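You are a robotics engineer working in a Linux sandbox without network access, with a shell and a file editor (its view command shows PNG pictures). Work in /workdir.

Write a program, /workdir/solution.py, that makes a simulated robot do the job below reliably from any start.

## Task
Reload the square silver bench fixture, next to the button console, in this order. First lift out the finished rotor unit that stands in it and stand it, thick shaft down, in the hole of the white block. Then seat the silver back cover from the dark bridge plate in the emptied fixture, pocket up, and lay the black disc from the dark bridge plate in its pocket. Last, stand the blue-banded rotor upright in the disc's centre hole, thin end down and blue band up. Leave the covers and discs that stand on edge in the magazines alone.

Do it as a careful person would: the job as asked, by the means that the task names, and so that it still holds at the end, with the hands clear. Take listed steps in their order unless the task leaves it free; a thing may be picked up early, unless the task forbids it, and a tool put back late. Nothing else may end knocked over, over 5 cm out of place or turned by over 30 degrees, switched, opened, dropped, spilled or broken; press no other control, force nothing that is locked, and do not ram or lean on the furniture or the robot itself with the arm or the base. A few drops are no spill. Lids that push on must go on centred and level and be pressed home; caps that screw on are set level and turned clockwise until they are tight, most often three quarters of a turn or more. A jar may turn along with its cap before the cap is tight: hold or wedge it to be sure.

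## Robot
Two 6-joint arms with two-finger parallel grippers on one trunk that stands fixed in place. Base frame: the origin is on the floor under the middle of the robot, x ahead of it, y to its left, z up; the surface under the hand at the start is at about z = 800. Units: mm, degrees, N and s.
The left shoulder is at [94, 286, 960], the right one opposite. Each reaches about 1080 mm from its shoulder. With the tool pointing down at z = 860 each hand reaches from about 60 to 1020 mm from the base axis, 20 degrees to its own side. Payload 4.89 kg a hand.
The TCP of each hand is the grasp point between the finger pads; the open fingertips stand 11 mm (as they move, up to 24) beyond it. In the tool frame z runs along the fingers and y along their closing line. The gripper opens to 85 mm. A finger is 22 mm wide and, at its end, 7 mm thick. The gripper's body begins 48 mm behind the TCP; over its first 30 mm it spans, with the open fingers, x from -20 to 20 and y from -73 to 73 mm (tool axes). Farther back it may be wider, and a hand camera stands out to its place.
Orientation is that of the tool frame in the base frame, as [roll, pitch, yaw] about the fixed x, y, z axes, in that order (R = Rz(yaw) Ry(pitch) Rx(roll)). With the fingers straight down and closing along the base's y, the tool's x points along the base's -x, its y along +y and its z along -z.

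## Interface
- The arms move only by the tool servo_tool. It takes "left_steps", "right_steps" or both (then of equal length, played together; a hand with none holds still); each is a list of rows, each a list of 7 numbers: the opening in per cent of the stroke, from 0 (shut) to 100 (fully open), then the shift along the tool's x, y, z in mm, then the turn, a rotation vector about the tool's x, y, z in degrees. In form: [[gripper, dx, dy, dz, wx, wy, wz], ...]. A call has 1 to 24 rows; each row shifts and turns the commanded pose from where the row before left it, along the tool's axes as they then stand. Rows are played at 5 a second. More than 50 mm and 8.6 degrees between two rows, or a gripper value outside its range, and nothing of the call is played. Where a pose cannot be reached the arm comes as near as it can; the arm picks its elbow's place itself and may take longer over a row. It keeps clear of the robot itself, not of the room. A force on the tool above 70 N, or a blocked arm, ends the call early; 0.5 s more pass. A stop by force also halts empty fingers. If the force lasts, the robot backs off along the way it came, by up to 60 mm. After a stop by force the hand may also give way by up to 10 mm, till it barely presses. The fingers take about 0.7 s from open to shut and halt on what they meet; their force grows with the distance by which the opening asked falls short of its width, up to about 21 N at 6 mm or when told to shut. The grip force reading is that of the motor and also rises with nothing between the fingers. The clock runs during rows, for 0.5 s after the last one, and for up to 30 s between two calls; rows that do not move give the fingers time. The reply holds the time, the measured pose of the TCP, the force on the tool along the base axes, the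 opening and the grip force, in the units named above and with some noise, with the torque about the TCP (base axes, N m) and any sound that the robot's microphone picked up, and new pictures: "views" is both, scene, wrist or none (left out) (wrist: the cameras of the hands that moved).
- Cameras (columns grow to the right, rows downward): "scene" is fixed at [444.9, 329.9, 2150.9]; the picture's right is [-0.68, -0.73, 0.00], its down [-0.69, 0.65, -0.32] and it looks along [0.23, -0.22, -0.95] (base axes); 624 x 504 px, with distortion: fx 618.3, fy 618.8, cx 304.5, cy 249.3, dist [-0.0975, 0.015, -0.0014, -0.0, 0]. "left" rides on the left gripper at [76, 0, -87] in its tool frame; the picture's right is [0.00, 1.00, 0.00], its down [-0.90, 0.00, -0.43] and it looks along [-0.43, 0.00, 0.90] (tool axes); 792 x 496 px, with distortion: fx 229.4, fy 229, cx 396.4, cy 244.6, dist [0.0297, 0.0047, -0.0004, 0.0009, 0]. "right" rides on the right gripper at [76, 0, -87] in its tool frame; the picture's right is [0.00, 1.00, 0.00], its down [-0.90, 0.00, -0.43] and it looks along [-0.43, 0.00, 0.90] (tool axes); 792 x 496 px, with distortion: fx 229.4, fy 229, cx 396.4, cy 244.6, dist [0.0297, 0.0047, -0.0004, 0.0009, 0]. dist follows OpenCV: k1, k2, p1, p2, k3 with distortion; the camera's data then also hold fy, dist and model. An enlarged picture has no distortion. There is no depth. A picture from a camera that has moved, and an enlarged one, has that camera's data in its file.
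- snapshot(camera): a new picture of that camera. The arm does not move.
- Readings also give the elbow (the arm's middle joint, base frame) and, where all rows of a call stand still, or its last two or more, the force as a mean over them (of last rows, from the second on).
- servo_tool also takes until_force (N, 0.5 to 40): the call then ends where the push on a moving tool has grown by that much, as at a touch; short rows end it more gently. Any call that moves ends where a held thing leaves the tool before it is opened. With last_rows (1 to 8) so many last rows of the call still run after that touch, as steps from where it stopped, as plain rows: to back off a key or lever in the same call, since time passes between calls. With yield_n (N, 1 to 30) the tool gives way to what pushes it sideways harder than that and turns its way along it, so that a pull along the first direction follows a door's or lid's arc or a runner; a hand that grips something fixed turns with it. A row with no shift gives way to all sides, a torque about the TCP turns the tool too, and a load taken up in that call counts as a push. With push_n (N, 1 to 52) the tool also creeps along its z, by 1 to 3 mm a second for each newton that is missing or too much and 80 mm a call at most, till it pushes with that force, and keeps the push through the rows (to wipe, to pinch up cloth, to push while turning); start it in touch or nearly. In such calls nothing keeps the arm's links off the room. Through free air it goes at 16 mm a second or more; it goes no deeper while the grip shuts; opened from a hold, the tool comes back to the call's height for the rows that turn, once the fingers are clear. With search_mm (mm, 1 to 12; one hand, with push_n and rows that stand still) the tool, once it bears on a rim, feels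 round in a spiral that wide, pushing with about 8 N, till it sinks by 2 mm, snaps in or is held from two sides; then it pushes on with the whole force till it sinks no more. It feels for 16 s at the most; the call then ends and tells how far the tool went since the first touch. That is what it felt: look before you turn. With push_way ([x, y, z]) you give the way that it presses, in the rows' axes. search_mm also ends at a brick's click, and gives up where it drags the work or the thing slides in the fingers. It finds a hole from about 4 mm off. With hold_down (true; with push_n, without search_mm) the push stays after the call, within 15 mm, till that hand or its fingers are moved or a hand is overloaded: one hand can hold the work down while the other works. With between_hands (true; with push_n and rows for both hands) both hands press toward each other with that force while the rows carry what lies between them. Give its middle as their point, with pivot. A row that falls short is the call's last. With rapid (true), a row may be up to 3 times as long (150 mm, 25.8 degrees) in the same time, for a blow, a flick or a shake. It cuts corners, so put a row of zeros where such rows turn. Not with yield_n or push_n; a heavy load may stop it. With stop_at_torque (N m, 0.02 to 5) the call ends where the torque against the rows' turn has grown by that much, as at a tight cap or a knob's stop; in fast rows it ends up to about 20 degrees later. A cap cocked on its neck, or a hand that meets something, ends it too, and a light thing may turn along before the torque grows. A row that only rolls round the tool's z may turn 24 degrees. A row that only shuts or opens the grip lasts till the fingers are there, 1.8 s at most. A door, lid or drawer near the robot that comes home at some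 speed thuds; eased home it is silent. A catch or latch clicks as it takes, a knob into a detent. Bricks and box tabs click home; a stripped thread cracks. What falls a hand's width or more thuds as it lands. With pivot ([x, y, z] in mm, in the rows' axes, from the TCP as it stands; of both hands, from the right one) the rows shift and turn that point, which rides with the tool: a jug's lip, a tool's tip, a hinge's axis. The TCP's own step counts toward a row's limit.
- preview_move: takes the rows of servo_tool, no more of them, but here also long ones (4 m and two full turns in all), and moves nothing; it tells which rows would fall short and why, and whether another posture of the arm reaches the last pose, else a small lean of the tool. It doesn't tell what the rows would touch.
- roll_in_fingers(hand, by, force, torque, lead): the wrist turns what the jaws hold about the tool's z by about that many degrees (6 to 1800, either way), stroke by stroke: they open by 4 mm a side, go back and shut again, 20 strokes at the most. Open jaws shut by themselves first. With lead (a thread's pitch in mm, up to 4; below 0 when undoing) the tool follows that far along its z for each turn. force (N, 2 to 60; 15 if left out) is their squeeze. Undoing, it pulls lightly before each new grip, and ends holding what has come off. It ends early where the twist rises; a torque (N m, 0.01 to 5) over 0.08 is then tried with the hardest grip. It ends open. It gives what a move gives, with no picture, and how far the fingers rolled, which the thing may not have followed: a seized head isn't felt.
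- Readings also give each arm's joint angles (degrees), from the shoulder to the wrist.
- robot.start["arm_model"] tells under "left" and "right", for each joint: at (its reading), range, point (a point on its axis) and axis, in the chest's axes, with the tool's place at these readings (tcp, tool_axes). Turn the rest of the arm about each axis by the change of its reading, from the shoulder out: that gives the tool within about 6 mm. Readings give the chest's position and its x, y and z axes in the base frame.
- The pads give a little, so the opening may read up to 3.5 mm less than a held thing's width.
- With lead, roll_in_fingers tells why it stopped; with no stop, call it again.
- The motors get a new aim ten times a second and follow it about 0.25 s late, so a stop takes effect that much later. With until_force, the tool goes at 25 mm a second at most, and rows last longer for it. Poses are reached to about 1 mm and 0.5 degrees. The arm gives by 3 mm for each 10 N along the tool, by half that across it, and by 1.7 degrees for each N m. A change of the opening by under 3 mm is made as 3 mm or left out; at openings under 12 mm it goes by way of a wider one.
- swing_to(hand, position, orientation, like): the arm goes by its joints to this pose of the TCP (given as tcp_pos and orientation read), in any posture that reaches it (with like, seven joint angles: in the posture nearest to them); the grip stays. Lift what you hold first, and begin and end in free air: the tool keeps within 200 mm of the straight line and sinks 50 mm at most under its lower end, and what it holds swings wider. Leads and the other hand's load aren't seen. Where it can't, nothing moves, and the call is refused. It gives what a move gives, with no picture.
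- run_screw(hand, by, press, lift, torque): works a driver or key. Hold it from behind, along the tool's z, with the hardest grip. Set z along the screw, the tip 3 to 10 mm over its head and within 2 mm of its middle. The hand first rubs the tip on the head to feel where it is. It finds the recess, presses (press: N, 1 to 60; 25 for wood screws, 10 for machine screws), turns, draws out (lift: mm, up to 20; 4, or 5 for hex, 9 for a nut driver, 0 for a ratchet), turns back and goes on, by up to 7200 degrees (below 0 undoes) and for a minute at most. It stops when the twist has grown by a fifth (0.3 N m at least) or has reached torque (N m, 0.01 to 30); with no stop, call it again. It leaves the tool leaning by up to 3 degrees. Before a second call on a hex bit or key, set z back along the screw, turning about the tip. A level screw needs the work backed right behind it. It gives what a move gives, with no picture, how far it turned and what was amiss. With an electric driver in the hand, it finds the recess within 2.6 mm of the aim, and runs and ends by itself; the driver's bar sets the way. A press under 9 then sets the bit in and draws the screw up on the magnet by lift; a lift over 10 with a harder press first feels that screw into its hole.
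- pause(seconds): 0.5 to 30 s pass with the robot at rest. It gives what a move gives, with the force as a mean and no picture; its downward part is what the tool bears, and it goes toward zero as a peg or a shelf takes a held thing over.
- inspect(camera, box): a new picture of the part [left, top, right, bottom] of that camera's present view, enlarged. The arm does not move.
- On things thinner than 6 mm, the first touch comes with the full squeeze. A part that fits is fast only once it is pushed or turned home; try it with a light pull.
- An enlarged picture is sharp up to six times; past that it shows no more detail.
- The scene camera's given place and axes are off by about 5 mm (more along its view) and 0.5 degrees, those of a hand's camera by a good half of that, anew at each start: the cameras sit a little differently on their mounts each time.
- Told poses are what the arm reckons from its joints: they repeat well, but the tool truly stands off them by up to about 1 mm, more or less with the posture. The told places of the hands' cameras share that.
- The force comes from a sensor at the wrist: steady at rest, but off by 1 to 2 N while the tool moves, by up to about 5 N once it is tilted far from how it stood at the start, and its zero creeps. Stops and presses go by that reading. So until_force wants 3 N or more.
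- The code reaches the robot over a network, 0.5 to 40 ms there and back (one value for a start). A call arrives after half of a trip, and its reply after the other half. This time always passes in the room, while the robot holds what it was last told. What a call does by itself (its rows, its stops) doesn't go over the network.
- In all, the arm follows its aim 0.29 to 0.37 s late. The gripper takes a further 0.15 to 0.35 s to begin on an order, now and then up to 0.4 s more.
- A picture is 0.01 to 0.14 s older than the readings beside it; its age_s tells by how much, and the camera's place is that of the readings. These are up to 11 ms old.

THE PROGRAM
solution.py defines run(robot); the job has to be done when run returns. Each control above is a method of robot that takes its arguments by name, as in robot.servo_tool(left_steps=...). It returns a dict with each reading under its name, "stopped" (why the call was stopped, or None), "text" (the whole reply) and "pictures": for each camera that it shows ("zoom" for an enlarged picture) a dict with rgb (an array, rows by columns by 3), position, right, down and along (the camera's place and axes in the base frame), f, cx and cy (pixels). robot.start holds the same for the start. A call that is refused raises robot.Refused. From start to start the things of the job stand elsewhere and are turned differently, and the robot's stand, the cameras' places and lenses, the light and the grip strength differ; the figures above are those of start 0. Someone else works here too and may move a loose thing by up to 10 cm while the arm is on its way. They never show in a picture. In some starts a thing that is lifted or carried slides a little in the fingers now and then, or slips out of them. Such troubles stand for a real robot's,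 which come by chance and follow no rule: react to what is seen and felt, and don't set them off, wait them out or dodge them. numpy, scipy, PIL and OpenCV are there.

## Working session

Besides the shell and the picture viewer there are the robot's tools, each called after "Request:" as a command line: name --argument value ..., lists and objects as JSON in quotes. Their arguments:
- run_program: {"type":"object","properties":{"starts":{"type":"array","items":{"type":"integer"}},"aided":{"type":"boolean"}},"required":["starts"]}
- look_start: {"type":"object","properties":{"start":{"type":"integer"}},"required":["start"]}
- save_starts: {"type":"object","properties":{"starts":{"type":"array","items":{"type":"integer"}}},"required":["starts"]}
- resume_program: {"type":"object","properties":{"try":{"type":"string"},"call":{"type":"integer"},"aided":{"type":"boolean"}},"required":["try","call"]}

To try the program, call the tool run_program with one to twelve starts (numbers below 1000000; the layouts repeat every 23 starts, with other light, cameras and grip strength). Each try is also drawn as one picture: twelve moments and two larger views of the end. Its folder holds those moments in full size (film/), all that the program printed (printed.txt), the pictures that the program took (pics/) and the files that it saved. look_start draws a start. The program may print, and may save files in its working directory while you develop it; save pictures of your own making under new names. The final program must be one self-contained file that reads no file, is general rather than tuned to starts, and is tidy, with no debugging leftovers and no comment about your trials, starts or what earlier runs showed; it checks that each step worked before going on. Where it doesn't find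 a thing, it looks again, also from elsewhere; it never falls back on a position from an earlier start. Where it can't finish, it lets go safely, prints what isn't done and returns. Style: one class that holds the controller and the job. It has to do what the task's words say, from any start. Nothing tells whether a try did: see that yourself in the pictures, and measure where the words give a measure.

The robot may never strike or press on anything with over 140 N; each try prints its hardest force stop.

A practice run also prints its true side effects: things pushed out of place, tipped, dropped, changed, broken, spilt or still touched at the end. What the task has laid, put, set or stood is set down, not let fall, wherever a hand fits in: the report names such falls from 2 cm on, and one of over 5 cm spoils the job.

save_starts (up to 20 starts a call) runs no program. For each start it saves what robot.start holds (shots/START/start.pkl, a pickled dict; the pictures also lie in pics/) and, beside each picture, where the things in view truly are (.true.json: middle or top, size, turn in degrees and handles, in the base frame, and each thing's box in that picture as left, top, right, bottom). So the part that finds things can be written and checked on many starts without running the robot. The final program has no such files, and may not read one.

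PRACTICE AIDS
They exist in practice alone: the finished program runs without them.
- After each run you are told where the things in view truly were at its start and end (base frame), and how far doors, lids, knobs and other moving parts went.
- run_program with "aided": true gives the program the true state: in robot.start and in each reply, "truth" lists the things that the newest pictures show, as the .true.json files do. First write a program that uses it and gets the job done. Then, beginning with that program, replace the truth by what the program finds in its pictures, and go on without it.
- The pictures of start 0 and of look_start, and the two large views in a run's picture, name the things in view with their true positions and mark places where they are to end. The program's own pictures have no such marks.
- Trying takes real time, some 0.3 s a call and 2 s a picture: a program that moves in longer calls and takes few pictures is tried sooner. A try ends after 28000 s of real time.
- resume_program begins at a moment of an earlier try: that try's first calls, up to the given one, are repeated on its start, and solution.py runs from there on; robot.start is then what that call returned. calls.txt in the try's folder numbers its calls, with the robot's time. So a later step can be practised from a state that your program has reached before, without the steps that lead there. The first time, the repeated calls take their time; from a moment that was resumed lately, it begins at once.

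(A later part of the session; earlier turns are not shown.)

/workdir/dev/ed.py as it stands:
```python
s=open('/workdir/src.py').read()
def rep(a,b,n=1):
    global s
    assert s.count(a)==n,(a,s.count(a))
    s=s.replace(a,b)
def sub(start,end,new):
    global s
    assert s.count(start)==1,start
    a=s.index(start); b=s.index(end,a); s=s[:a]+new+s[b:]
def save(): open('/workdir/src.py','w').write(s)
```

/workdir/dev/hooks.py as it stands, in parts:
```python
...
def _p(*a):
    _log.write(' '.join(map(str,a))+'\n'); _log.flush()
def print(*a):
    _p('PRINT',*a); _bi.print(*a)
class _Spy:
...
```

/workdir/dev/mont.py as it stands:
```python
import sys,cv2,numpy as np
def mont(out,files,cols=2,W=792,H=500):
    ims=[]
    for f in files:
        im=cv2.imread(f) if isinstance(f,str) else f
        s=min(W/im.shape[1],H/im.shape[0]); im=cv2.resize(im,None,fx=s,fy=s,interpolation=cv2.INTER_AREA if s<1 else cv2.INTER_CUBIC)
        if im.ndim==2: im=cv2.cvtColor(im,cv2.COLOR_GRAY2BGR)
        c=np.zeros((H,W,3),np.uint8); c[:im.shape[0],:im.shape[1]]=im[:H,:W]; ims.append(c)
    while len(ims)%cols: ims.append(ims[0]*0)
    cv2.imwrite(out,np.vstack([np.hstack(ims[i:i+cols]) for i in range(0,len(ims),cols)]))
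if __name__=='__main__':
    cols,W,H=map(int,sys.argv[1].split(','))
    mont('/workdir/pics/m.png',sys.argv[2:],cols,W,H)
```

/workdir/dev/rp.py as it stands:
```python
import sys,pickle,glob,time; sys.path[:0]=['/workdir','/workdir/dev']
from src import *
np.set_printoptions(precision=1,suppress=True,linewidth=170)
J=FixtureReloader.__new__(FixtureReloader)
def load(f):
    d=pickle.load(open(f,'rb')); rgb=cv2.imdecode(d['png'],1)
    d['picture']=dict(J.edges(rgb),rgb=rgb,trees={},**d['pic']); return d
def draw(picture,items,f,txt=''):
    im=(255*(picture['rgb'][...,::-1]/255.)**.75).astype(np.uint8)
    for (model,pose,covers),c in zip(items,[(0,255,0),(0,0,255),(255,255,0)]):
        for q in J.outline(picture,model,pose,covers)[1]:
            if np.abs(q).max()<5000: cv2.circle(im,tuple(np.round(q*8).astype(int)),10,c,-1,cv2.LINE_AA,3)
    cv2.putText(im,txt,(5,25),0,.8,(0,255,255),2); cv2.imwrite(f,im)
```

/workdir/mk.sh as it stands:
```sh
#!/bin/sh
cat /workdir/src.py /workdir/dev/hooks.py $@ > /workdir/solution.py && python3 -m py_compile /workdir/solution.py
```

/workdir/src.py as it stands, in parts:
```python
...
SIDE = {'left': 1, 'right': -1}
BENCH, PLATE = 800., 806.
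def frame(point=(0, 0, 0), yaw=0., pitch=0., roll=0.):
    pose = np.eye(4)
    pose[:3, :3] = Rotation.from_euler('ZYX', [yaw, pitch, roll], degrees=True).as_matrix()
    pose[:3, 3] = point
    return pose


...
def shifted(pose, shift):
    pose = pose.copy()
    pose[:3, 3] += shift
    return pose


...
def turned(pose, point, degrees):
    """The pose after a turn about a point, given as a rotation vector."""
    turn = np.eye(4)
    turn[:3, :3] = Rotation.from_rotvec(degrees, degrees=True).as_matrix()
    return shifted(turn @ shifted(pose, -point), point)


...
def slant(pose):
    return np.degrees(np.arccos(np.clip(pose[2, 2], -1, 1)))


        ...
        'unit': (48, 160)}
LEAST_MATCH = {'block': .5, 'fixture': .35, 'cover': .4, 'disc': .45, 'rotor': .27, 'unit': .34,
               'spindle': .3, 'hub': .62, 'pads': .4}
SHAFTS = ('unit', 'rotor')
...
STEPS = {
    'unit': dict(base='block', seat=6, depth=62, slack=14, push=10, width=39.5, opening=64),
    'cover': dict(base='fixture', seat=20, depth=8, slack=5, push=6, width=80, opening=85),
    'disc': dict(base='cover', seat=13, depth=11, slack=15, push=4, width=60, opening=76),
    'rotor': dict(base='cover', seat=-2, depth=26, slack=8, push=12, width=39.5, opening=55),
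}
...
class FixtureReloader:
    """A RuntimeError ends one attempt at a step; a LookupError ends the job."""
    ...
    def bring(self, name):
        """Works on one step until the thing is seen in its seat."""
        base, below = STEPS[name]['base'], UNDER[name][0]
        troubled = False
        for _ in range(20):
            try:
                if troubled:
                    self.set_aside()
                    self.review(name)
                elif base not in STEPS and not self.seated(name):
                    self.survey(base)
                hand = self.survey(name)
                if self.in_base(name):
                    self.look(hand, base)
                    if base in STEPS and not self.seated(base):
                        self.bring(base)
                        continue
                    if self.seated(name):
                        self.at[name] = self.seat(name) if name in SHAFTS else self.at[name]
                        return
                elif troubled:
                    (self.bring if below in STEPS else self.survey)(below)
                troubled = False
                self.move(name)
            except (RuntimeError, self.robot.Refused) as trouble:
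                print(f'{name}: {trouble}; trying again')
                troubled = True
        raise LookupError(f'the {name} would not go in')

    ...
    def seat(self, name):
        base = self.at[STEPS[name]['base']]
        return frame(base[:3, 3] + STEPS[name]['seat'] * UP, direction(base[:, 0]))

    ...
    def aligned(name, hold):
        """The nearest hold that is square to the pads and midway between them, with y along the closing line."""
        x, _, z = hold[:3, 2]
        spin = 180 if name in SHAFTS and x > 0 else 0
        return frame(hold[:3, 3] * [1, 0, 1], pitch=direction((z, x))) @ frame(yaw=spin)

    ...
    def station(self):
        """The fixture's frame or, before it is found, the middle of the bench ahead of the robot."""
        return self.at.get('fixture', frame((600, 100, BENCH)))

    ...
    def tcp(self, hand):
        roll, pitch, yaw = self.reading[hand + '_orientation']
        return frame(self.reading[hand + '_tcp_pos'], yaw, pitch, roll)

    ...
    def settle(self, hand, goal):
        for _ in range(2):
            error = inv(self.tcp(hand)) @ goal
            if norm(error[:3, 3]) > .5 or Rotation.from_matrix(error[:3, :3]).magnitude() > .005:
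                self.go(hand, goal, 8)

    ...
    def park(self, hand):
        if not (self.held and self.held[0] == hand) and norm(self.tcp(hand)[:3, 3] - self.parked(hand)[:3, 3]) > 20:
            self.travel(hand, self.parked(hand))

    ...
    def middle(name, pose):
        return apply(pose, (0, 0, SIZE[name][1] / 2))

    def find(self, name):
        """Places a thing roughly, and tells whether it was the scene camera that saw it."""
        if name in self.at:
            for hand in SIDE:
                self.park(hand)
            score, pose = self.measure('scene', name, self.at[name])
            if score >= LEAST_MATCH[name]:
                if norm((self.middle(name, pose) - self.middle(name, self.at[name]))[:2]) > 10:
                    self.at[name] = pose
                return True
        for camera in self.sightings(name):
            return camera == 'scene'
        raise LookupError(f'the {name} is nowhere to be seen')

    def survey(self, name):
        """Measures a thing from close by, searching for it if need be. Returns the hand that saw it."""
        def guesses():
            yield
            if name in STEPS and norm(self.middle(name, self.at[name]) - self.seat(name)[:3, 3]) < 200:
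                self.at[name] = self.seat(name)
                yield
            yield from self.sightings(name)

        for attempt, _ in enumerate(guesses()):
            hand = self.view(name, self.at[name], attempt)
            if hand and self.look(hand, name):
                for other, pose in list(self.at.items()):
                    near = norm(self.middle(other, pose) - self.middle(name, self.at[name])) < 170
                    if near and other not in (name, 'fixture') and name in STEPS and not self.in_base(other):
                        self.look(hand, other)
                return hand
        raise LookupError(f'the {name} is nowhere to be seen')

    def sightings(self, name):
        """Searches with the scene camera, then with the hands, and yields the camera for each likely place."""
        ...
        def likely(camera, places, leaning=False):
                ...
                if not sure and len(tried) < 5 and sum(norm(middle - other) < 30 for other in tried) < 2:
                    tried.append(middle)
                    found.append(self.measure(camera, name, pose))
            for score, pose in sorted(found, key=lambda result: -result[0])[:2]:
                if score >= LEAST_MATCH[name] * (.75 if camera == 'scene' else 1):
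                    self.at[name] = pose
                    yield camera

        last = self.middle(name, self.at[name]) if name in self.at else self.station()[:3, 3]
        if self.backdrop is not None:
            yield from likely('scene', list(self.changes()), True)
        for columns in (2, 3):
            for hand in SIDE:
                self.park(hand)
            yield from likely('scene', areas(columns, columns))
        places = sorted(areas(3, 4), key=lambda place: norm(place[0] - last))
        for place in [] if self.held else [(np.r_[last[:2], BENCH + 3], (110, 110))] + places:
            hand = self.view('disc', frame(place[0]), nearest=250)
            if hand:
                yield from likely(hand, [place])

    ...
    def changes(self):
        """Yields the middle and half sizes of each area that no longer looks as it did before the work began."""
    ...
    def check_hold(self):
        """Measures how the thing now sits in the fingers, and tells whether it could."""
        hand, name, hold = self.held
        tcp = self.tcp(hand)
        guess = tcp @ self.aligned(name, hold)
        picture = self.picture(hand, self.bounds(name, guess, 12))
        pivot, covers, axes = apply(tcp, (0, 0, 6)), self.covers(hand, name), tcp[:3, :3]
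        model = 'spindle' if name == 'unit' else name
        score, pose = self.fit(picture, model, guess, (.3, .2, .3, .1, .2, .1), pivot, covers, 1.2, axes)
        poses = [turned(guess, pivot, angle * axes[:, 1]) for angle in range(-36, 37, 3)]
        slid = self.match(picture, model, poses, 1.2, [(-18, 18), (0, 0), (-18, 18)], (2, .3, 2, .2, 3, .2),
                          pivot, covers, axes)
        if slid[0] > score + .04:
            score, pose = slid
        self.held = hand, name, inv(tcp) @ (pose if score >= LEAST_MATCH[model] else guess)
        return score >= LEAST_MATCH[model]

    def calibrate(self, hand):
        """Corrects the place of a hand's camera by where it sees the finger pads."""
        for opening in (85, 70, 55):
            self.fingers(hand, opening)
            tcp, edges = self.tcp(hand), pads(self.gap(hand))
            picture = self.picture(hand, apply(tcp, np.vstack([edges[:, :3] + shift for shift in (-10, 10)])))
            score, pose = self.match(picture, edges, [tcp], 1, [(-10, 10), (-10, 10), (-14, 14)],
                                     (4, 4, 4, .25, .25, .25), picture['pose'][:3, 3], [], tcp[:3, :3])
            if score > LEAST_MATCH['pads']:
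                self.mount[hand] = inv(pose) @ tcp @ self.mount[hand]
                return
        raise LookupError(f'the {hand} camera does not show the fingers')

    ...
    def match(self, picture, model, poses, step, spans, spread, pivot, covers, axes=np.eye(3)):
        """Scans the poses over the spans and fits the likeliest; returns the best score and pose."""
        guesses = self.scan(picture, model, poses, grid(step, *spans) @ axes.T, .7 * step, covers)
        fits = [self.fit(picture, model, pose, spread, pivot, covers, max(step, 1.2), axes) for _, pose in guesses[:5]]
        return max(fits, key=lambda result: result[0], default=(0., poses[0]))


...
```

Request:
resume_program --try "021_start26" --call 58 --aided true

```text
start 26: the program ran to its end; ended at 717 s after 374 calls; force stops 0; side effects: none; picture: runs/025_start26/film.png
truly, at the start (base frame, mm): pressed rotor unit middle [550.0, 125.0, 884.0], turned -90.0 degrees; back cover middle [1000.0, 70.0, 818.0], turned -78.0 degrees; bench fixture nest top [550.0, 125.0, 820.0], turned -90.0 degrees; inertia disc middle [900.0, 230.0, 810.0], turned -90.0 degrees; back cover pocket top [1000.0, 70.0, 819.0], turned -90.0 degrees; blue banded rotor middle [950.0, -70.0, 826.0], turned -90.0 degrees; inertia disc bore top [900.0, 230.0, 791.0], turned -102.0 degrees; back cover of the pressed unit middle [550.0, 125.0, 947.0], turned to 0.0 degrees (shut 0.0, open 360.0); red emergency stop middle [565.0, -255.0, 858.0], slid to 0.0 (shut 0.0, open 8.0); press power switch middle [526.0, -200.0, 844.0], turned to 90.0 degrees (shut 0.0, open 90.0); counter reset button middle [522.0, -150.0, 839.0], slid to -0.0 (shut 0.0, open 4.0); press button middle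 [522.0, -100.0, 839.0], slid to -0.0 (shut 0.0, open 4.0); back button middle [522.0, -50.0, 839.0], slid to -0.0 (shut 0.0, open 4.0); index button middle [522.0, 0.0, 839.0], slid to -0.0 (shut 0.0, open 4.0); white unit stand middle [920.0, -220.0, 840.0], turned -90.0 degrees; green rack middle [545.0, -440.0, 811.0], turned -90.0 degrees
truly, at the end (base frame, mm): pressed rotor unit middle [922.0, -219.0, 892.0], turned 149.0 degrees; unit stand well top [920.0, -220.0, 812.0], turned -90.0 degrees; back cover middle [1000.0, 70.0, 818.0], turned -78.0 degrees; bench fixture nest top [550.0, 125.0, 820.0], turned -90.0 degrees; inertia disc middle [900.0, 230.0, 810.0], turned -90.0 degrees; back cover pocket top [1000.0, 70.0, 819.0], turned -90.0 degrees; blue banded rotor middle [950.0, -70.0, 826.0], turned -90.0 degrees; inertia disc bore top [900.0, 230.0, 791.0], turned -102.0 degrees; green rack middle [545.0, -440.0, 811.0], turned -90.0 degrees; red emergency stop middle [565.0, -255.0, 858.0], slid to 0.0 (shut 0.0, open 8.0); red reject tray middle [560.0, -660.0, 815.0], turned -90.0 degrees; press power switch middle [526.0, -200.0, 844.0], turned to 90.0 degrees (shut 0.0, open 90.0); grey rag middle [340.0, -711.0, 801.0], its own corners [[238.0, -636.0, 801.0], [239.0, -640.0, 803.0], [440.0, -640.0, 802.0], [439.0, -639.0, 801.0]], 52% lying open; counter reset button middle [522.0, -150.0, 839.0], slid to -0.0 (shut 0.0, open 4.0)
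truly, parts that move: back cover of the pressed unit turns from 0 (shut) to 360 (open) degrees: 0 at the start, -39.3 to 195.1 on the way, 186.7 at the end; red emergency stop slides from 0 (shut) to 8 (open) mm: 0 at the start, 0 to 0 on the way, 0 at the end; press power switch turns from 0 (shut) to 90 (open) degrees: 90 at the start, 90 to 90 on the way, 90 at the end; counter reset button slides from 0 (shut) to 4 (open) mm: -0 at the start, -0 to -0 on the way, -0 at the end; press button slides from 0 (shut) to 4 (open) mm: -0 at the start, -0 to -0 on the way, -0 at the end; back button slides from 0 (shut) to 4 (open) mm: -0 at the start, -0 to -0 on the way, -0 at the end; index button slides from 0 (shut) to 4 (open) mm: -0 at the start, -0 to -0 on the way, -0 at the end
unit: it slipped out of the fingers; trying again
unit: it slipped out of the fingers; trying again
unit: the grip missed; trying again
Not done (end of test): cover into fixture, disc into cover, rotor into disc
```

```bash
cd /workdir; cut -c1-150 runs/025_start26/log.txt | head -80
```

```text
  [001] t80  pads 0.80 at [ 433.4  471.3 1084.1]  (0.2s)
  [002] t87  pads 0.88 at [ 432.6 -475.2 1084.6]  (0.2s)
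  [003] t93 r:wide block 0.70 at [ 919.8 -220.3  805.8] err [-0.2 -0.3 -0.2] tilt 0.1/None (0.3s)
  [004] t103 l:wide unit 0.23 at [579.7 156.9 843.3] err [-123.4   -1.9   44.3] tilt 0.8/168 (0.7s)
  [005] t103 l:wide unit 0.22 at [605.2  96.4 855.2] err [-128.3  -60.2   50.6] tilt 21.7/168 (1.2s)
  search scene unit [443.6 391. ] [109. 149.] ['0.18 [524. 439.]'] 8.9s
  search scene unit [716.9 162.1] [60. 63.] ['0.43 [701. 162.]'] 4.1s
  search scene unit [524.2 150.8] [65. 64.] ['0.32 [538. 141.]'] 5.0s
  search scene unit [ 520.  -283.2] [185. 167.] ['0.33 [ 534. -234.]'] 14.5s
  [006] t109 s:wide unit 0.55 at [688.5 155.7 961.2] err [1.1 1.9 4. ] tilt 167.7/168 (0.8s)
  [007] t147 l:wide unit 0.59 at [689.6 154.7 956.5] err [ 1.   0.6 -0.9] tilt 168.6/168 (4.4s)
MOVE unit t147
PICK unit left [ 39.5 -66.5 -20.6] grip at [  3.1   3.  101.9]
  [008] t164 l:exact unit 0.55 at [688.  154.3 957. ] err [-0.3 -0.2 -0.3] tilt 168.4/168 (0.2s)
  [009] t176 l:held spindle 0.39 at [687.5 153.7 956.9] err [-0.  -0.7 -0.3] tilt 167.6/168 (0.4s)
  [010] t186 l:held spindle 0.52 at [654.1 170.  876.8] err [-0.2 -0.3  0.4] tilt 75.1/76 (0.6s)
  stop t194 touch [723.3, 238.6, 841.9] [-0.9, -0.4, -11.2] 39.1
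RELEASE unit off seat [-265.8  389.7    3.3] slant 76.9 tool [45.2 26.6 -0.1] F [-0.9, -0.4, -11.2]
  [011] t208 r:wide block 0.71 at [ 919.9 -220.1  805.8] err [-0.2 -0.1 -0.2] tilt 0.1/None (0.3s)
  [012] t217 l:wide unit 0.52 at [656.2 169.6 807.6] err [ 0.1  0.2 -0.8] tilt 73.6/74 (1.2s)
MOVE unit t217
PICK unit left [-134.6   -6.4    0. ] grip at [-3.1 -3.1 99.8]
  [013] t226 l:exact unit 0.60 at [656.  170.  807.8] err [ 0.   0.6 -0.8] tilt 73.8/74 (0.2s)
  [014] t237 l:held spindle 0.48 at [660.3 174.3 809.4] err [3.5 3.8 5. ] tilt 70.6/74 (0.3s)
     slid [ 5.3  0.3 -5.2] 3.2 deg
  [015] t245 l:held spindle 0.49 at [710.  305.9 870. ] err [ 1.1 -3.6  6. ] tilt 0.4/3 (0.3s)
  stop t252 touch [709.8, 305.1, 900.1] [-0.9, -0.1, -8.5] 39.1
RELEASE unit off seat [-210.2  525.1   -5. ] slant 0.0 tool [-75.1 -77.1  -0.1] F [-0.9, -0.1, -8.5]
  [016] t270 r:wide block 0.71 at [ 920.1 -220.3  805.9] err [ 0.1 -0.3 -0.1] tilt 0.2/None (0.3s)
  [017] t280 l:wide unit 0.50 at [708.9 303.  799.7] err [-0.8 -0.7 -0.3] tilt 0.2/0 (0.5s)
MOVE unit t280
PICK unit right [ 5.6 65.  -0.2] grip at [ 3.2  2.6 84.9]
  [018] t291 r:exact unit 0.54 at [709.9 303.3 799.5] err [-0.1 -0.5 -0.5] tilt 0.2/0 (0.2s)
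  [019] t303 r:held spindle 0.34 at [711.2 303.6 798.8] err [-2.  -0.7 -1.2] tilt 2.3/0 (0.4s)
RELEASE unit off seat [-210.   523.5   12.9] slant 0.2 tool [ 5.2 65.1 -0.1] F [-2.5, 0.1, 0.7]
PRINT unit: it slipped out of the fingers; trying again
  [020] t319 s:wide block 0.79 at [ 924.1 -218.8  806.1] err [4.1 1.2 0.1] tilt 0.3/None (0.2s)
  [021] t319 s:wide rotor 0.47 at [873.2 -68.2 825.7] err [3.2 2.4 0.1] tilt 89.8/90 (0.3s)
  [022] t319 s:wide cover 0.61 at [1003.2   73.9  805.9] err [ 3.2  3.9 -0.1] tilt 0.1/0 (0.3s)
  [023] t319 s:wide disc 0.68 at [901.7 234.9 806.1] err [1.7 4.9 0.4] tilt 0.0/0 (0.1s)
  [024] t325 l:wide unit 0.22 at [730.4 306.  849.1] err [209.2  20.4 102.1] tilt 0.9/77 (0.6s)
  [025] t325 l:wide unit 0.22 at [721.6 302.  849.8] err [215.8  12.  101.4] tilt 10.6/77 (1.0s)
  search scene unit [477.6 380.9] [143. 159.] ['0.41 [518. 285.]'] 10.4s
  search scene unit [524.4 150.1] [65. 64.] ['0.32 [538. 140.]'] 4.1s
  search scene unit [ 520.  -283.2] [185. 167.] ['0.36 [ 534. -234.]'] 13.5s
  [026] t331 s:wide unit 0.51 at [596.1 290.6 816.6] err [-1.6  0.9  8.7] tilt 76.2/77 (0.7s)
  [027] t364 l:wide unit 0.54 at [597.3 288.1 809.9] err [-0.7 -0.6  0.4] tilt 77.3/77 (1.1s)
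  [028] t374 r:wide block 0.71 at [ 920.  -220.2  805.8] err [-0.1 -0.2 -0.2] tilt 0.2/None (0.3s)
MOVE unit t374
PICK unit right [ 2.  -2.7 -0. ] grip at [-4.4  0.  99.8]
  [029] t383 r:exact unit 0.70 at [597.4 287.9 809.7] err [-0.6 -0.4  0.3] tilt 77.3/77 (0.2s)
  [030] t392 r:held spindle 0.45 at [597.4 288.3 811.2] err [-0.8 -0.1  0.8] tilt 78.0/77 (0.4s)
  [031] t400 r:held spindle 0.45 at [710.3  65.6 865.5] err [-1.   2.3 -3.6] tilt 1.5/1 (0.4s)
     slid [-3.9  0.2  2.9] 1.4 deg
  stop t408 touch [713.7, 58.8, 900.2] [1.1, 1.9, -6.1] 39.7
RELEASE unit off seat [-209.7  285.1  -15.4] slant 0.0 tool [-61.8 -81.7  -1.8] F [1.1, 1.9, -6.1]
  [032] t424 r:wide block 0.71 at [ 920.1 -220.2  805.8] err [ 0.1 -0.2 -0.2] tilt 0.2/None (0.3s)
  [033] t433 r:wide unit 0.53 at [710.9  66.8 798.5] err [ 3.4  2.  -1.5] tilt 1.1/0 (0.6s)
MOVE unit t433
PICK unit left [-63.7  64.8  -0.2] grip at [ 4.1 -0.2 84.9]
  [034] t444 l:exact unit 0.60 at [709.5  65.4 799.5] err [ 0.8  0.4 -0.5] tilt 0.2/0 (0.3s)
  [035] t456 l:held spindle 0.41 at [708.6  66.1 799.4] err [ 1.8 -2.1 -0.7] tilt 2.8/0 (0.5s)
RELEASE unit off seat [-60.6  83.2  98.5] slant 0.1 tool [-49.8  65.   -0.4] F [-1.6, -4.2, -1.2]
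PRINT unit: it slipped out of the fingers; trying again
  [036] t476 s:wide block 0.81 at [ 924.2 -218.9  806. ] err [4.2 1.1 0. ] tilt 0.2/None (0.2s)
  [037] t476 s:wide rotor 0.47 at [873.1 -68.2 825.8] err [3.1 2.4 0.1] tilt 89.8/90 (0.3s)
  [038] t476 s:wide cover 0.60 at [1003.2   73.9  805.9] err [ 3.2  3.9 -0.1] tilt 0.1/0 (0.3s)
  [039] t476 s:wide disc 0.68 at [901.7 234.9 806.1] err [1.7 4.9 0.4] tilt 0.0/0 (0.1s)
  [040] t482 r:wide unit 0.33 at [ 893.7 -148.9  931.8] err [142.3 -66.4 182.8] tilt 1.1/76 (1.1s)
  [041] t482 r:wide unit 0.25 at [854.4 -95.5 840.4] err [107.5 -29.5  89.7] tilt 11.8/76 (2.8s)
  search scene unit [443.6 391. ] [109. 149.] ['0.17 [528. 415.]'] 8.0s
  search scene unit [524.4 150.8] [65. 64.] ['0.33 [584.  95.]'] 5.0s
  search scene unit [766.3 -83.9] [71. 92.] ['0.47 [750. -84.]'] 5.8s
  search scene unit [ 520.  -283.2] [185. 167.] ['0.34 [ 534. -234.]'] 15.1s
  [042] t490 s:wide unit 0.46 at [716.3 -11.7 817.7] err [1.8 1.1 7.5] tilt 76.4/76 (0.8s)
  [043] t490 s:wide unit 0.51 at [716.5 -11.6 816.8] err [1.9 1.1 6.6] tilt 76.4/76 (0.8s)
  [044] t531 r:wide unit 0.53 at [714.7 -13.4 810.3] err [-0.4 -0.8  0.4] tilt 76.1/76 (1.4s)
  [045] t536 r:wide block 0.71 at [ 920.1 -220.1  805.9] err [ 0.1 -0.1 -0.1] tilt 0.3/None (0.3s)
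MOVE unit t536
PICK unit right [116.7  -3.9   0. ] grip at [ 0.7  4.4 99.8]
```

```bash
cd /workdir; cut -c1-150 runs/025_start26/log.txt | tail -n +81 | grep -v " s:wide\|search"; nproc; uptime
```

```text
  [046] t544 r:exact unit 0.68 at [715.5 -12.9 809.9] err [ 0.1 -0.4  0.2] tilt 76.0/76 (0.3s)
  [047] t555 r:held spindle 0.44 at [710.7  -2.6 807.8] err [-4.3  8.8 -7.5] tilt 80.1/76 (0.4s)
     slid [-10.7  -0.1   7. ] 4.1 deg
RELEASE unit off seat [-209.5  217.5   -4.2] slant 80.1 tool [116.5  -4.    0. ] F [-0.6, -0.7, 0.8]
PRINT unit: the grip missed; trying again
  [052] t572 r:wide unit 0.58 at [716.4 -12.8 808.1] err [ 0.2 -0.3 -0.4] tilt 75.2/76 (1.4s)
  [053] t577 r:wide block 0.71 at [ 920.  -220.1  806. ] err [-0.1 -0.1 -0. ] tilt 0.3/None (0.3s)
MOVE unit t577
PICK unit right [115.9  -4.8   0. ] grip at [-4.4  0.7 99.8]
  [054] t587 r:exact unit 0.62 at [716.2 -12.7 808.6] err [ 0.5 -0.2 -0.5] tilt 75.6/76 (0.3s)
  [055] t598 r:held spindle 0.41 at [713.3  -6.7 808. ] err [-2.2  5.  -4.6] tilt 78.2/76 (0.4s)
  [056] t617 r:held spindle 0.48 at [710.1  64.4 864.7] err [-1.3  3.  -5.4] tilt 2.1/0 (0.4s)
  stop t625 touch [712.9, 60.6, 900.4] [0.8, 1.1, -7.0] 39.1
RELEASE unit off seat [-209.4  284.9  -12.2] slant 0.1 tool [-60.3 -80.3  -0.2] F [0.8, 1.1, -7.0]
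  [057] t643 r:wide block 0.71 at [ 920.2 -220.5  805.9] err [ 0.2 -0.5 -0.1] tilt 0.3/None (0.3s)
  [058] t651 l:wide unit 0.49 at [710.6  65.3 799.7] err [-0.2  0.2 -0.3] tilt 0.1/0 (0.7s)
MOVE unit t651
PICK unit right [116.9  65.    0. ] grip at [-3.3  2.4 84.9]
  [059] t663 r:exact unit 0.43 at [710.2  65.2 799.4] err [-0.7  0.2 -0.6] tilt 0.1/0 (0.3s)
  [060] t675 r:held spindle 0.38 at [710.4  65.5 799.3] err [ 1.2 -1.9 -0.8] tilt 1.8/0 (0.4s)
  [061] t685 r:held spindle 0.38 at [ 920. -220.  909.] err [-2.  -2.2 -0. ] tilt 2.1/0 (0.4s)
     slid [ 1.  -0.1 -2.6] 1.9 deg
  [062] t685 r:wide block 0.75 at [ 919.8 -220.1  805.2] err [-0.2 -0.1 -0.8] tilt 0.2/None (0.4s)
  [063] t690 r:held spindle 0.34 at [ 921.4 -218.7  880.2] err [-0.4 -0.8 -0.8] tilt 0.1/1 (0.4s)
  [064] t690 r:exact block 0.61 at [ 919.8 -220.2  805.6] err [-0.2 -0.2 -0.4] tilt 0.2/None (0.2s)
  stop t701 touch [918.6, -221.2, 896.5] [-2.5, 2.1, -5.5] 39.1
  [065] t701 r:held spindle 0.16 at [ 918.  -222.1  810.1] err [-2.6 -2.7 -1.9] tilt 1.4/1 (0.4s)
RELEASE unit off seat [0.7 0.8 0.5] slant 0.6 tool [44.9 64.1 -0.1] F [-2.5, 2.1, -5.5]
  seated? unit True [-0.   0.1 -0.3] 0.0
  [066] t710 r:wide unit 0.55 at [ 924.2 -219.2  811.1] err [ 1.5  0.6 -0.9] tilt 0.8/0 (0.6s)
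  [067] t710 r:wide rotor 0.53 at [869.4 -70.4 825.6] err [-0.6 -0.4 -0.5] tilt 90.1/90 (0.5s)
  [068] t710 r:wide block 0.62 at [ 920.5 -220.2  805.7] err [ 0.5 -0.2 -0.3] tilt 0.2/None (0.3s)
  [069] t710 r:wide block 0.63 at [ 920.5 -220.2  805.7] err [ 0.5 -0.2 -0.3] tilt 0.1/None (0.4s)
  seated? unit True [ 2.5  1.5 -0.6] 0.2
PRINT Not done (end of test): cover into fixture, disc into cover, rotor into disc
2
 19:52:39 up  9:04,  0 users,  load average: 0.05, 0.02, 0.05
```

```bash
cd /workdir; cat > dev/st.py <<'E'
import re,sys,glob,collections,numpy as np
D=collections.defaultdict(lambda:([],[]))
for f in [g for a in sys.argv[1:] for g in glob.glob(f'/workdir/runs/{a}*/log.txt')]:
    for l in open(f):
        m=re.match(r'\s+\[(\d+)\] t\d+ (\w):(\w+) (\w+) ([\d.]+) at .* err \[(.*)\] tilt ([\d.]+)/(\w+)',l)
        if not m: continue
        e=np.linalg.norm([float(x) for x in m[6].split()]); cam='s' if m[2]=='s' else 'h'
        dt=0 if m[8]=='None' else abs(float(m[7])-float(m[8]))
        k=(m[4],cam,m[3])
        if e<(12 if cam=='s' else 5) and dt<8: D[k][0].append(float(m[5]))
        elif e>(25 if cam=='s' else 10) or dt>15: D[k][1].append(float(m[5]))
for k in sorted(D):
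    t,f=map(sorted,D[k]); print(*k,'true',len(t),t[:5],'med',t[len(t)//2] if t else None,'| false',len(f),f[-5:])
E
python3 dev/st.py 019 02; python3 dev/mont.py 3,530,400 runs/021_start24/m016.jpg runs/021_start24/m023.jpg runs/025_start26/m047.jpg runs/025_start26/m014.jpg runs/025_start26/m061.jpg runs/025_start26/m065.jpg
```

```text
block h exact true 4 [0.61, 0.75, 0.76, 0.92] med 0.76 | false 0 []
block h wide true 43 [0.58, 0.61, 0.62, 0.63, 0.66] med 0.75 | false 0 []
block s wide true 20 [0.64, 0.64, 0.64, 0.77, 0.78] med 0.81 | false 0 []
cover h exact true 6 [0.64, 0.65, 0.65, 0.7, 0.72] med 0.7 | false 0 []
cover h held true 8 [0.75, 0.76, 0.76, 0.77, 0.77] med 0.77 | false 0 []
cover h wide true 17 [0.56, 0.59, 0.6, 0.61, 0.62] med 0.66 | false 0 []
cover s wide true 19 [0.57, 0.57, 0.57, 0.57, 0.57] med 0.59 | false 0 []
disc h exact true 4 [0.8, 0.81, 0.85, 0.85] med 0.85 | false 1 [0.0]
disc h held true 10 [0.67, 0.68, 0.69, 0.71, 0.8] med 0.81 | false 0 []
disc h wide true 5 [0.78, 0.78, 0.8, 0.8, 0.82] med 0.8 | false 6 [0.16, 0.18, 0.19, 0.21, 0.22]
disc s wide true 22 [0.63, 0.64, 0.67, 0.68, 0.68] med 0.72 | false 0 []
fixture h exact true 2 [0.73, 0.73] med 0.73 | false 0 []
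fixture h wide true 13 [0.47, 0.48, 0.52, 0.54, 0.61] med 0.68 | false 0 []
hub h wide true 2 [0.86, 0.88] med 0.88 | false 0 []
rotor h exact true 4 [0.44, 0.45, 0.67, 0.69] med 0.67 | false 0 []
rotor h held true 12 [0.43, 0.43, 0.46, 0.46, 0.53] med 0.56 | false 0 []
rotor h wide true 10 [0.49, 0.5, 0.52, 0.52, 0.53] med 0.53 | false 0 []
rotor s wide true 23 [0.38, 0.38, 0.38, 0.38, 0.39] med 0.39 | false 3 [0.11, 0.15, 0.15]
spindle h held true 26 [0.16, 0.21, 0.28, 0.3, 0.34] med 0.4 | false 1 [0.44]
unit h exact true 18 [0.31, 0.39, 0.4, 0.41, 0.42] med 0.53 | false 7 [0.07, 0.07, 0.07, 0.07, 0.08]
unit h wide true 26 [0.42, 0.45, 0.46, 0.48, 0.48] med 0.53 | false 460 [0.42, 0.42, 0.43, 0.45, 0.46]
unit s wide true 7 [0.46, 0.51, 0.51, 0.52, 0.55] med 0.52 | false 50 [0.35, 0.35, 0.38, 0.38, 0.4]
```

View /workdir/pics/m.png

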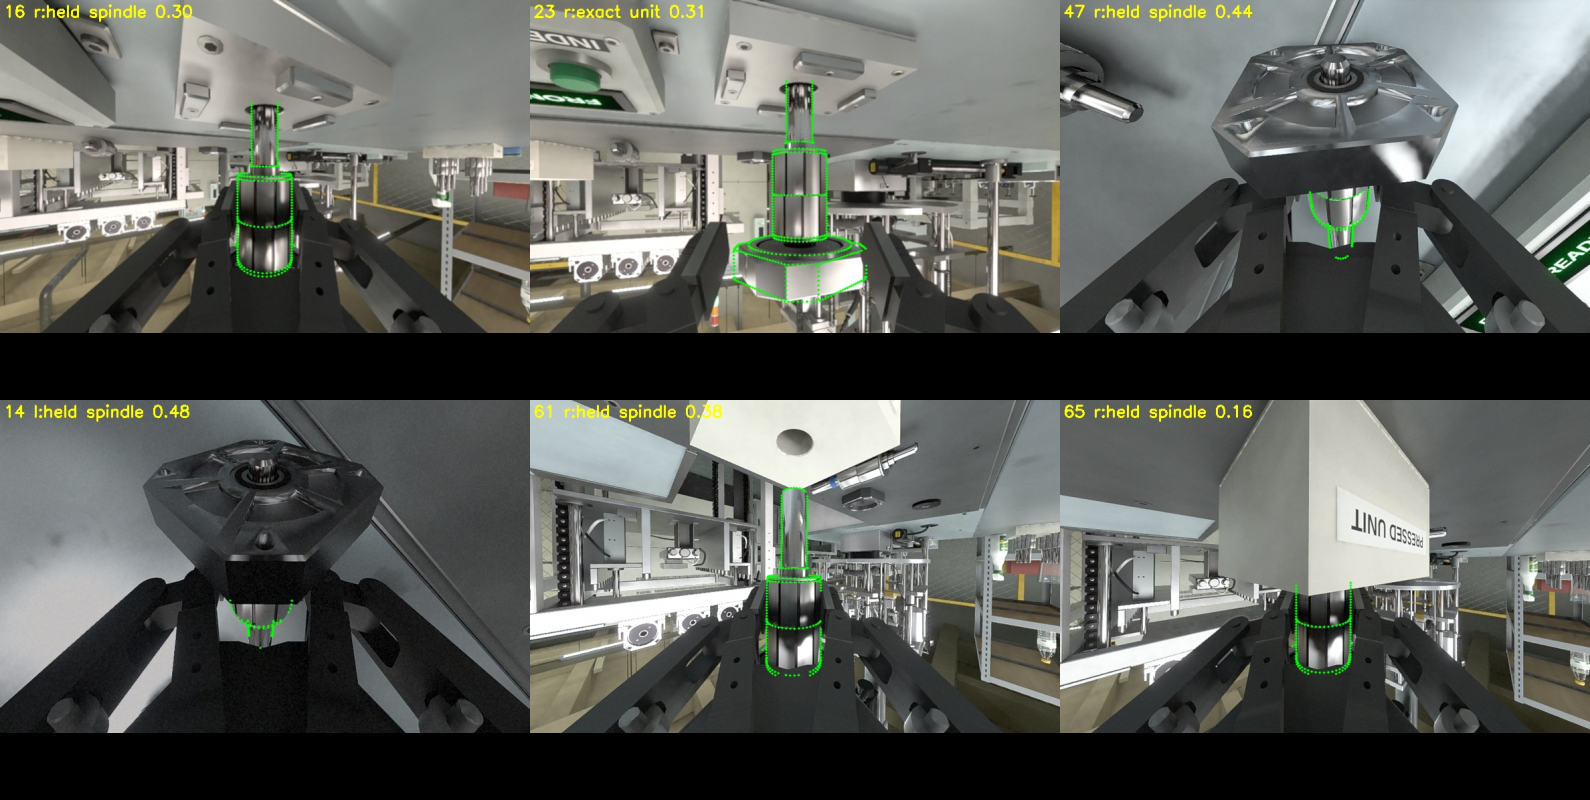

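```bash
cd /workdir/dev; python3 - <<'E'
from ed import *
sub("        model = 'spindle' if name == 'unit' else name\n","    def calibrate",'''        model = 'spindle' if name == 'unit' and hold[0, 2] < 0 else name
        spins, roll = (range(-45, 45, 5), 3) if model == 'unit' else ([0], .1)
        poses = [guess @ frame(yaw=spin) for spin in spins]
        score, pose = self.match(picture, model, poses, 1.2, [(0, 0)] * 3, (.3, .2, .3, roll, .2, .1),
                                 pivot, covers, axes)
        poses = [turned(pose, pivot, angle * axes[:, 1]) for pose in poses for angle in range(-36, 37, 3)]
        slid = self.match(picture, model, poses, 1.2, [(-18, 18), (0, 0), (-18, 18)], (2, .3, 2, roll, 3, .2),
                          pivot, covers, axes)
        if slid[0] > score + .04:
            score, pose = slid
        hold = inv(tcp) @ (pose if score >= LEAST_MATCH[model] else guess)
        self.held = hand, name, self.aligned(name, hold) if model == 'unit' else hold
        return score >= LEAST_MATCH[model]

''')
rep("""            for _ in range(2):
                best = scores.argmax()""","""            for _ in range(min(2, len(part))):
                best = scores.argmax()""")
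rep("'unit': .34,\n               'spindle': .3,","'unit': .38,\n               'spindle': .26,")
rep('''        if score >= LEAST_MATCH[name]:
            self.at[name] = pose
        return score >= LEAST_MATCH[name]
''','''        there = score >= LEAST_MATCH[name] * (.75 if exact and name == 'unit' else 1)
        if there:
            self.at[name] = pose
        return there
''')
rep("hand = self.survey(name)\n","hand = self.survey(name, troubled)\n")
rep('''    def survey(self, name):''','''    def survey(self, name, doubtful=False):''')
rep('''        def guesses():
            yield
            if name in STEPS and norm(self.middle(name, self.at[name]) - self.seat(name)[:3, 3]) < 200:
                self.at[name] = self.seat(name)
                yield
            yield from self.sightings(name)
''','''        last = self.at[name]

        def guesses():
            if not doubtful:
                yield
            if name in STEPS and norm((self.middle(name, last) - self.seat(name)[:3, 3])[:2]) < 100:
                self.at[name] = self.seat(name)
                yield
                self.at[name] = last
            yield from self.sightings(name)
''')
rep("yield from likely('scene', list(self.changes()), True)","yield from likely('scene', [(below, (40, 40)), *self.changes()], True)")
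rep('''        last = self.middle(name, self.at[name]) if name in self.at else self.station()[:3, 3]
''','''        last = self.middle(name, self.at[name]) if name in self.at else self.station()[:3, 3]
        below = np.r_[last[:2], BENCH + 3]
''')
rep("[(np.r_[last[:2], BENCH + 3], (110, 110))] + places","[(below, (110, 110))] + places")
save()
E
cat > t5.py <<'E'
from rp import *
for f in ['025_start26/m047','025_start26/m014','025_start26/m015','025_start26/m030','025_start26/m031','025_start26/m055','025_start26/m056','020_start2/m006','020_start2/m007','025_start26/m009','025_start26/m010','025_start26/m061']:
    d=load(f'/workdir/runs/{f}.pkl'); t=d['truth']['pressed rotor unit']; P=d['picture']
    model,poses,step,spans,spread,pivot,covers,axes=d['args']; tcp=covers[-1][1]
    J.held='right','unit',inv(tcp)@poses[12]; J.tcp=lambda h:tcp; J.picture=lambda *a:P; J.covers=lambda *a:covers; t0=time.time()
    S=[]; m=FixtureReloader.match; J.match=lambda *a:(S.append(m(J,*a)),S[-1])[1]
    ok=J.check_hold(); p=tcp@J.held[2]
    print(f,'old %.2f'%d['result'][0],J.middle('unit',d['result'][1])-t['centre'],'new',['%.2f'%s[0] for s in S],J.middle('unit',p)-t['centre'],'%.1f/%s'%(slant(p),t['tilt']),'%.1fs'%(time.time()-t0))
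E
OMP_NUM_THREADS=1 python3 t5.py
```

```text
025_start26/m047 old 0.44 [-4.3  8.8 -7.5] new ['0.65', '0.67'] [ 0.2 -0.4  0.6] 75.9/76 3.4s
025_start26/m014 old 0.48 [3.5 3.8 5. ] new ['0.53', '0.54'] [ 0.3  0.3 -0.1] 73.7/74 3.3s
025_start26/m015 old 0.49 [ 1.1 -3.6  6. ] new ['0.22', '0.55'] [ 0.5 -0.8 -0.2] 2.7/3 3.1s
025_start26/m030 old 0.45 [-0.8 -0.1  0.8] new ['0.62', '0.62'] [-0.6 -0.1  0.8] 77.2/77 3.0s
025_start26/m031 old 0.45 [-1.   2.3 -3.6] new ['0.56', '0.57'] [-0.1  0.2  0.7] 0.2/1 3.4s
025_start26/m055 old 0.41 [-2.2  5.  -4.6] new ['0.67', '0.67'] [ 0.4 -0.3  0.4] 75.8/76 3.4s
025_start26/m056 old 0.48 [-1.3  3.  -5.4] new ['0.60', '0.61'] [0.2 0.4 0.7] 0.3/0 3.5s
020_start2/m006 old 0.47 [-5.6  0.4 -4.1] new ['0.35', '0.52'] [-0.8  0.4 -0.8] 73.5/74 3.2s
020_start2/m007 old 0.53 [1.  3.3 8.7] new ['0.40', '0.44'] [-0.  -0.8 -0.6] 0.1/0 3.2s
025_start26/m009 old 0.39 [-0.  -0.7 -0.3] new ['0.37', '0.39'] [-0.2 -1.  -0.3] 168.2/168 0.5s
025_start26/m010 old 0.52 [-0.2 -0.3  0.4] new ['0.49', '0.52'] [0.3 0.4 0.3] 76.5/76 0.7s
025_start26/m061 old 0.38 [-2.  -2.2 -0. ] new ['0.33', '0.38'] [-2.  -2.2 -0. ] 2.1/0 0.5s
```

```bash
cd /workdir; grep -n "PRINT\|RELEASE\|PICK\|MOVE" runs/011_start0/log.txt | cut -c1-140 | sed -n 14,32p; grep "wide rotor" runs/011_start0/log.txt | tail -2;  grep "wide" runs/011_start0/log.txt | grep "block\|cover\|fixture" | tail -4; sed -n 3,5p runs/011_start0/log.txt; grep -n pause runs/011_start0/calls.txt; cat runs/011_start0/calls.txt | wc -l
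```

```text
145:PICK disc left [-15.3  -0.   -0. ] grip at [ 0.   0.  20.3]
154:RELEASE disc off seat [0.4 0.6 8.5] slant 0.3 tool [-15.1  -0.    0.3] F [1.2, -0.8, -2.0]
162:MOVE rotor t359
163:PICK rotor right [  4.7  20.6 -12.8] grip at [-13.9  -1.8  68.6]
166:RELEASE rotor off seat [ 317.9 -195.    67.9] slant 90.1 tool [  4.6  20.3 -13. ] F [0.3, -1.5, -0.6]
167:PRINT rotor: it slipped out of the fingers; trying again
185:MOVE rotor t430
186:PICK rotor right [  4.9  19.2 -25.5] grip at [-12.8   5.7  78.6]
189:RELEASE rotor off seat [ 319.2 -233.2   70.8] slant 90.2 tool [  5.   19.1 -25.6] F [-0.4, -1.3, -1.0]
190:PRINT rotor: it slipped out of the fingers; trying again
230:MOVE rotor t530
231:PRINT rotor: no hand can take it; trying again
242:MOVE rotor t550
243:PRINT rotor: no hand can take it; trying again
254:MOVE rotor t567
255:PRINT rotor: no hand can take it; trying again
266:MOVE rotor t584
267:PRINT rotor: no hand can take it; trying again
278:MOVE rotor t604
  [170] t674 l:wide rotor 0.56 at [878.8 -67.1 826.1] err [0.2 0.8 0.3] tilt 89.9/90 (0.6s)
  [176] t692 l:wide rotor 0.52 at [878.8 -66.8 826.3] err [0.2 1.1 0.5] tilt 89.9/90 (0.7s)
  [175] t686 s:wide block 0.64 at [ 893.4 -188.8  794.6] err [  6.4  -0.8 -11.4] tilt 0.2/None (0.3s)
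  [177] t692 l:wide block 0.33 at [ 884.9 -200.9  799.9] err [ -2.1 -12.9  -6.1] tilt 0.2/None (0.4s)
  [178] t698 l:wide cover 0.65 at [550.4 124.9 820.8] err [-0.8  0.7  0.8] tilt 1.3/0 (0.6s)
  [180] t698 l:wide cover 0.64 at [550.3 124.9 820.8] err [-0.8  0.7  0.8] tilt 1.3/0 (0.5s)
  search scene unit [ 590. -220.] ['0.23 [ 522. -100.]'] 0.3s
  search scene unit [590. 260.] ['0.48 [554. 128.]'] 0.4s
  search scene unit [ 970. -220.] ['0.19 [906. -56.]'] 0.3s
208:208 240.5 s pause
335:335 389.4 s pause
382:382 457.8 s pause
569
```

```bash
cd /workdir; sed -n 380,388p runs/011_start0/calls.txt; grep "wide unit\|wide fixture" runs/011_start0/log.txt | head -3; grep "wide block" runs/011_start0/log.txt | head -4; cat > dev/exp5.py <<'E'

class Exp(Dev):
    def get_ready(s):
        s.at['fixture']=frame((550,125,800)); s.at['block']=frame((887,-188,806),-36); s.at['unit']=frame((887,-188,812))
        s.at['cover']=frame((550,125,820)); s.at['disc']=frame((550,125,833))
        for h in SIDE: s.park(h); s.calibrate(h)
        s.at['rotor']=frame((950,-108,896),0,90)@frame((0,0,-80))
        s.mount['scene']=shifted(s.mount['scene'],(-4,-3,0))
        rgb=cv2.imread('/workdir/runs/011_start0/pics/000_scene.png')[...,::-1]
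        s.backdrop=np.log(cv2.GaussianBlur(rgb.astype(np.float32),(0,0),1)+30)
        s.survey('block'); s.survey('rotor',True); s.bring('rotor'); raise LookupError('end of test')
def run(robot):
    try: Exp(_Spy(robot)).run()
    except Exception:
        _p(_tb.format_exc()); raise
E
./mk.sh dev/exp5.py
```

```text
380 452.3 s inspect
381 455.3 s servo_tool
382 457.8 s pause
383 459.5 s servo_tool
384 460.6 s servo_tool
385 462.4 s servo_tool
386 464.0 s servo_tool
387 467.5 s servo_tool
388 468.3 s servo_tool
  [004] t18 l:wide fixture 0.57 at [550.8 125.3 800.1] err [0.7 0.3 0.1] tilt 0.3/None (0.4s)
  [024] t90 r:wide unit 0.48 at [552.  127.2 803. ] err [ 2.3  2.8 -1. ] tilt 0.4/0 (0.2s)
  [034] t157 r:wide unit 0.60 at [ 888.9 -185.2  811.7] err [ 0.  -1.  -0.3] tilt 0.2/0 (0.2s)
  [005] t22 s:wide block 0.88 at [ 895.2 -186.2  795.3] err [  6.2  -1.2 -10.7] tilt 0.1/None (0.2s)
  [017] t48 r:wide block 0.39 at [ 901.1 -170.5  790.3] err [ 12.1  14.5 -15.7] tilt 0.1/None (0.3s)
  [018] t54 s:wide block 0.87 at [ 895.1 -186.2  795.3] err [  6.1  -1.2 -10.7] tilt 0.1/None (0.2s)
  [019] t62 r:wide block 0.40 at [ 899.1 -172.7  792.7] err [ 10.1  12.3 -13.3] tilt 0.1/None (0.3s)
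```

```bash
cd /workdir; sed -i 's/887,-188/889,-185/g; s/(-4,-3,0)/(-6,1,10)/' dev/exp5.py; ./mk.sh dev/exp5.py
```

```text
(no output)
```

Request:
resume_program --try "011_start0" --call 385 --aided true

```text
start 0: the program ran to its end; ended at 672 s after 166 calls; force stops 0; side effects: none; picture: runs/026_start0/film.png
truly, at the start (base frame, mm): pressed rotor unit middle [550.0, 125.0, 884.0], turned -90.0 degrees; unit stand well top [889.0, -185.0, 812.0], turned -36.0 degrees; back cover middle [1004.0, 216.0, 818.0], turned -179.0 degrees; bench fixture nest top [550.0, 125.0, 820.0], turned -90.0 degrees; inertia disc middle [850.0, 306.0, 810.0], turned -64.0 degrees; back cover pocket top [1004.0, 216.0, 819.0], turned 169.0 degrees; blue banded rotor middle [950.0, -70.0, 826.0], turned -90.0 degrees; inertia disc bore top [850.0, 306.0, 791.0], turned -76.0 degrees; press power switch middle [526.0, -200.0, 844.0], turned to 90.0 degrees (shut 0.0, open 90.0); counter reset button middle [522.0, -150.0, 839.0], slid to -0.0 (shut 0.0, open 4.0); red emergency stop middle [565.0, -255.0, 858.0], slid to 0.0 (shut 0.0, open 8.0); press button middle [522.0, -100.0, 839.0], slid to -0.0 (shut 0.0, open 4.0); back button middle [522.0, -50.0, 839.0], slid to -0.0 (shut 0.0, open 4.0); index button middle [522.0, 0.0, 839.0], slid to -0.0 (shut 0.0, open 4.0); back cover of the pressed unit middle [550.0, 125.0, 947.0], turned to 0.0 degrees (shut 0.0, open 360.0); green rack middle [545.0, -440.0, 811.0], turned -90.0 degrees
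truly, at the end (base frame, mm): pressed rotor unit middle [888.0, -186.0, 892.0], turned -152.0 degrees; unit stand well top [887.0, -188.0, 812.0], turned -34.0 degrees; back cover middle [551.0, 124.0, 832.0], turned 180.0 degrees; bench fixture nest top [550.0, 125.0, 820.0], turned -90.0 degrees; inertia disc middle [551.0, 125.0, 837.0], turned -59.0 degrees; back cover pocket top [551.0, 124.0, 833.0], turned 168.0 degrees; blue banded rotor middle [551.0, 125.0, 898.0], turned 56.0 degrees; inertia disc bore top [551.0, 125.0, 818.0], turned -71.0 degrees; green rack middle [545.0, -440.0, 811.0], turned -90.0 degrees; red emergency stop middle [565.0, -255.0, 858.0], slid to 0.0 (shut 0.0, open 8.0); red reject tray middle [560.0, -660.0, 815.0], turned -90.0 degrees; press power switch middle [526.0, -200.0, 844.0], turned to 90.0 degrees (shut 0.0, open 90.0); grey rag middle [340.0, -711.0, 801.0], its own corners [[238.0, -636.0, 801.0], [239.0, -640.0, 803.0], [440.0, -640.0, 802.0], [439.0, -639.0, 801.0]], 52% lying open; counter reset button middle [522.0, -150.0, 839.0], slid to -0.0 (shut 0.0, open 4.0)
truly, parts that move: press power switch turns from 0 (shut) to 90 (open) degrees: 90 at the start, 90 to 90 on the way, 90 at the end; counter reset button slides from 0 (shut) to 4 (open) mm: -0 at the start, -0 to -0 on the way, -0 at the end; red emergency stop slides from 0 (shut) to 8 (open) mm: 0 at the start, 0 to 0 on the way, 0 at the end; press button slides from 0 (shut) to 4 (open) mm: -0 at the start, -0 to -0 on the way, -0 at the end; back button slides from 0 (shut) to 4 (open) mm: -0 at the start, -0 to -0 on the way, -0 at the end; index button slides from 0 (shut) to 4 (open) mm: -0 at the start, -0 to -0 on the way, -0 at the end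; back cover of the pressed unit turns from 0 (shut) to 360 (open) degrees: 0 at the start, -0.1 to 2.2 on the way, 2 at the end
rotor: it slipped out of the fingers; trying again
Not done (end of test): unit into block, cover into fixture, disc into cover, rotor into disc
```

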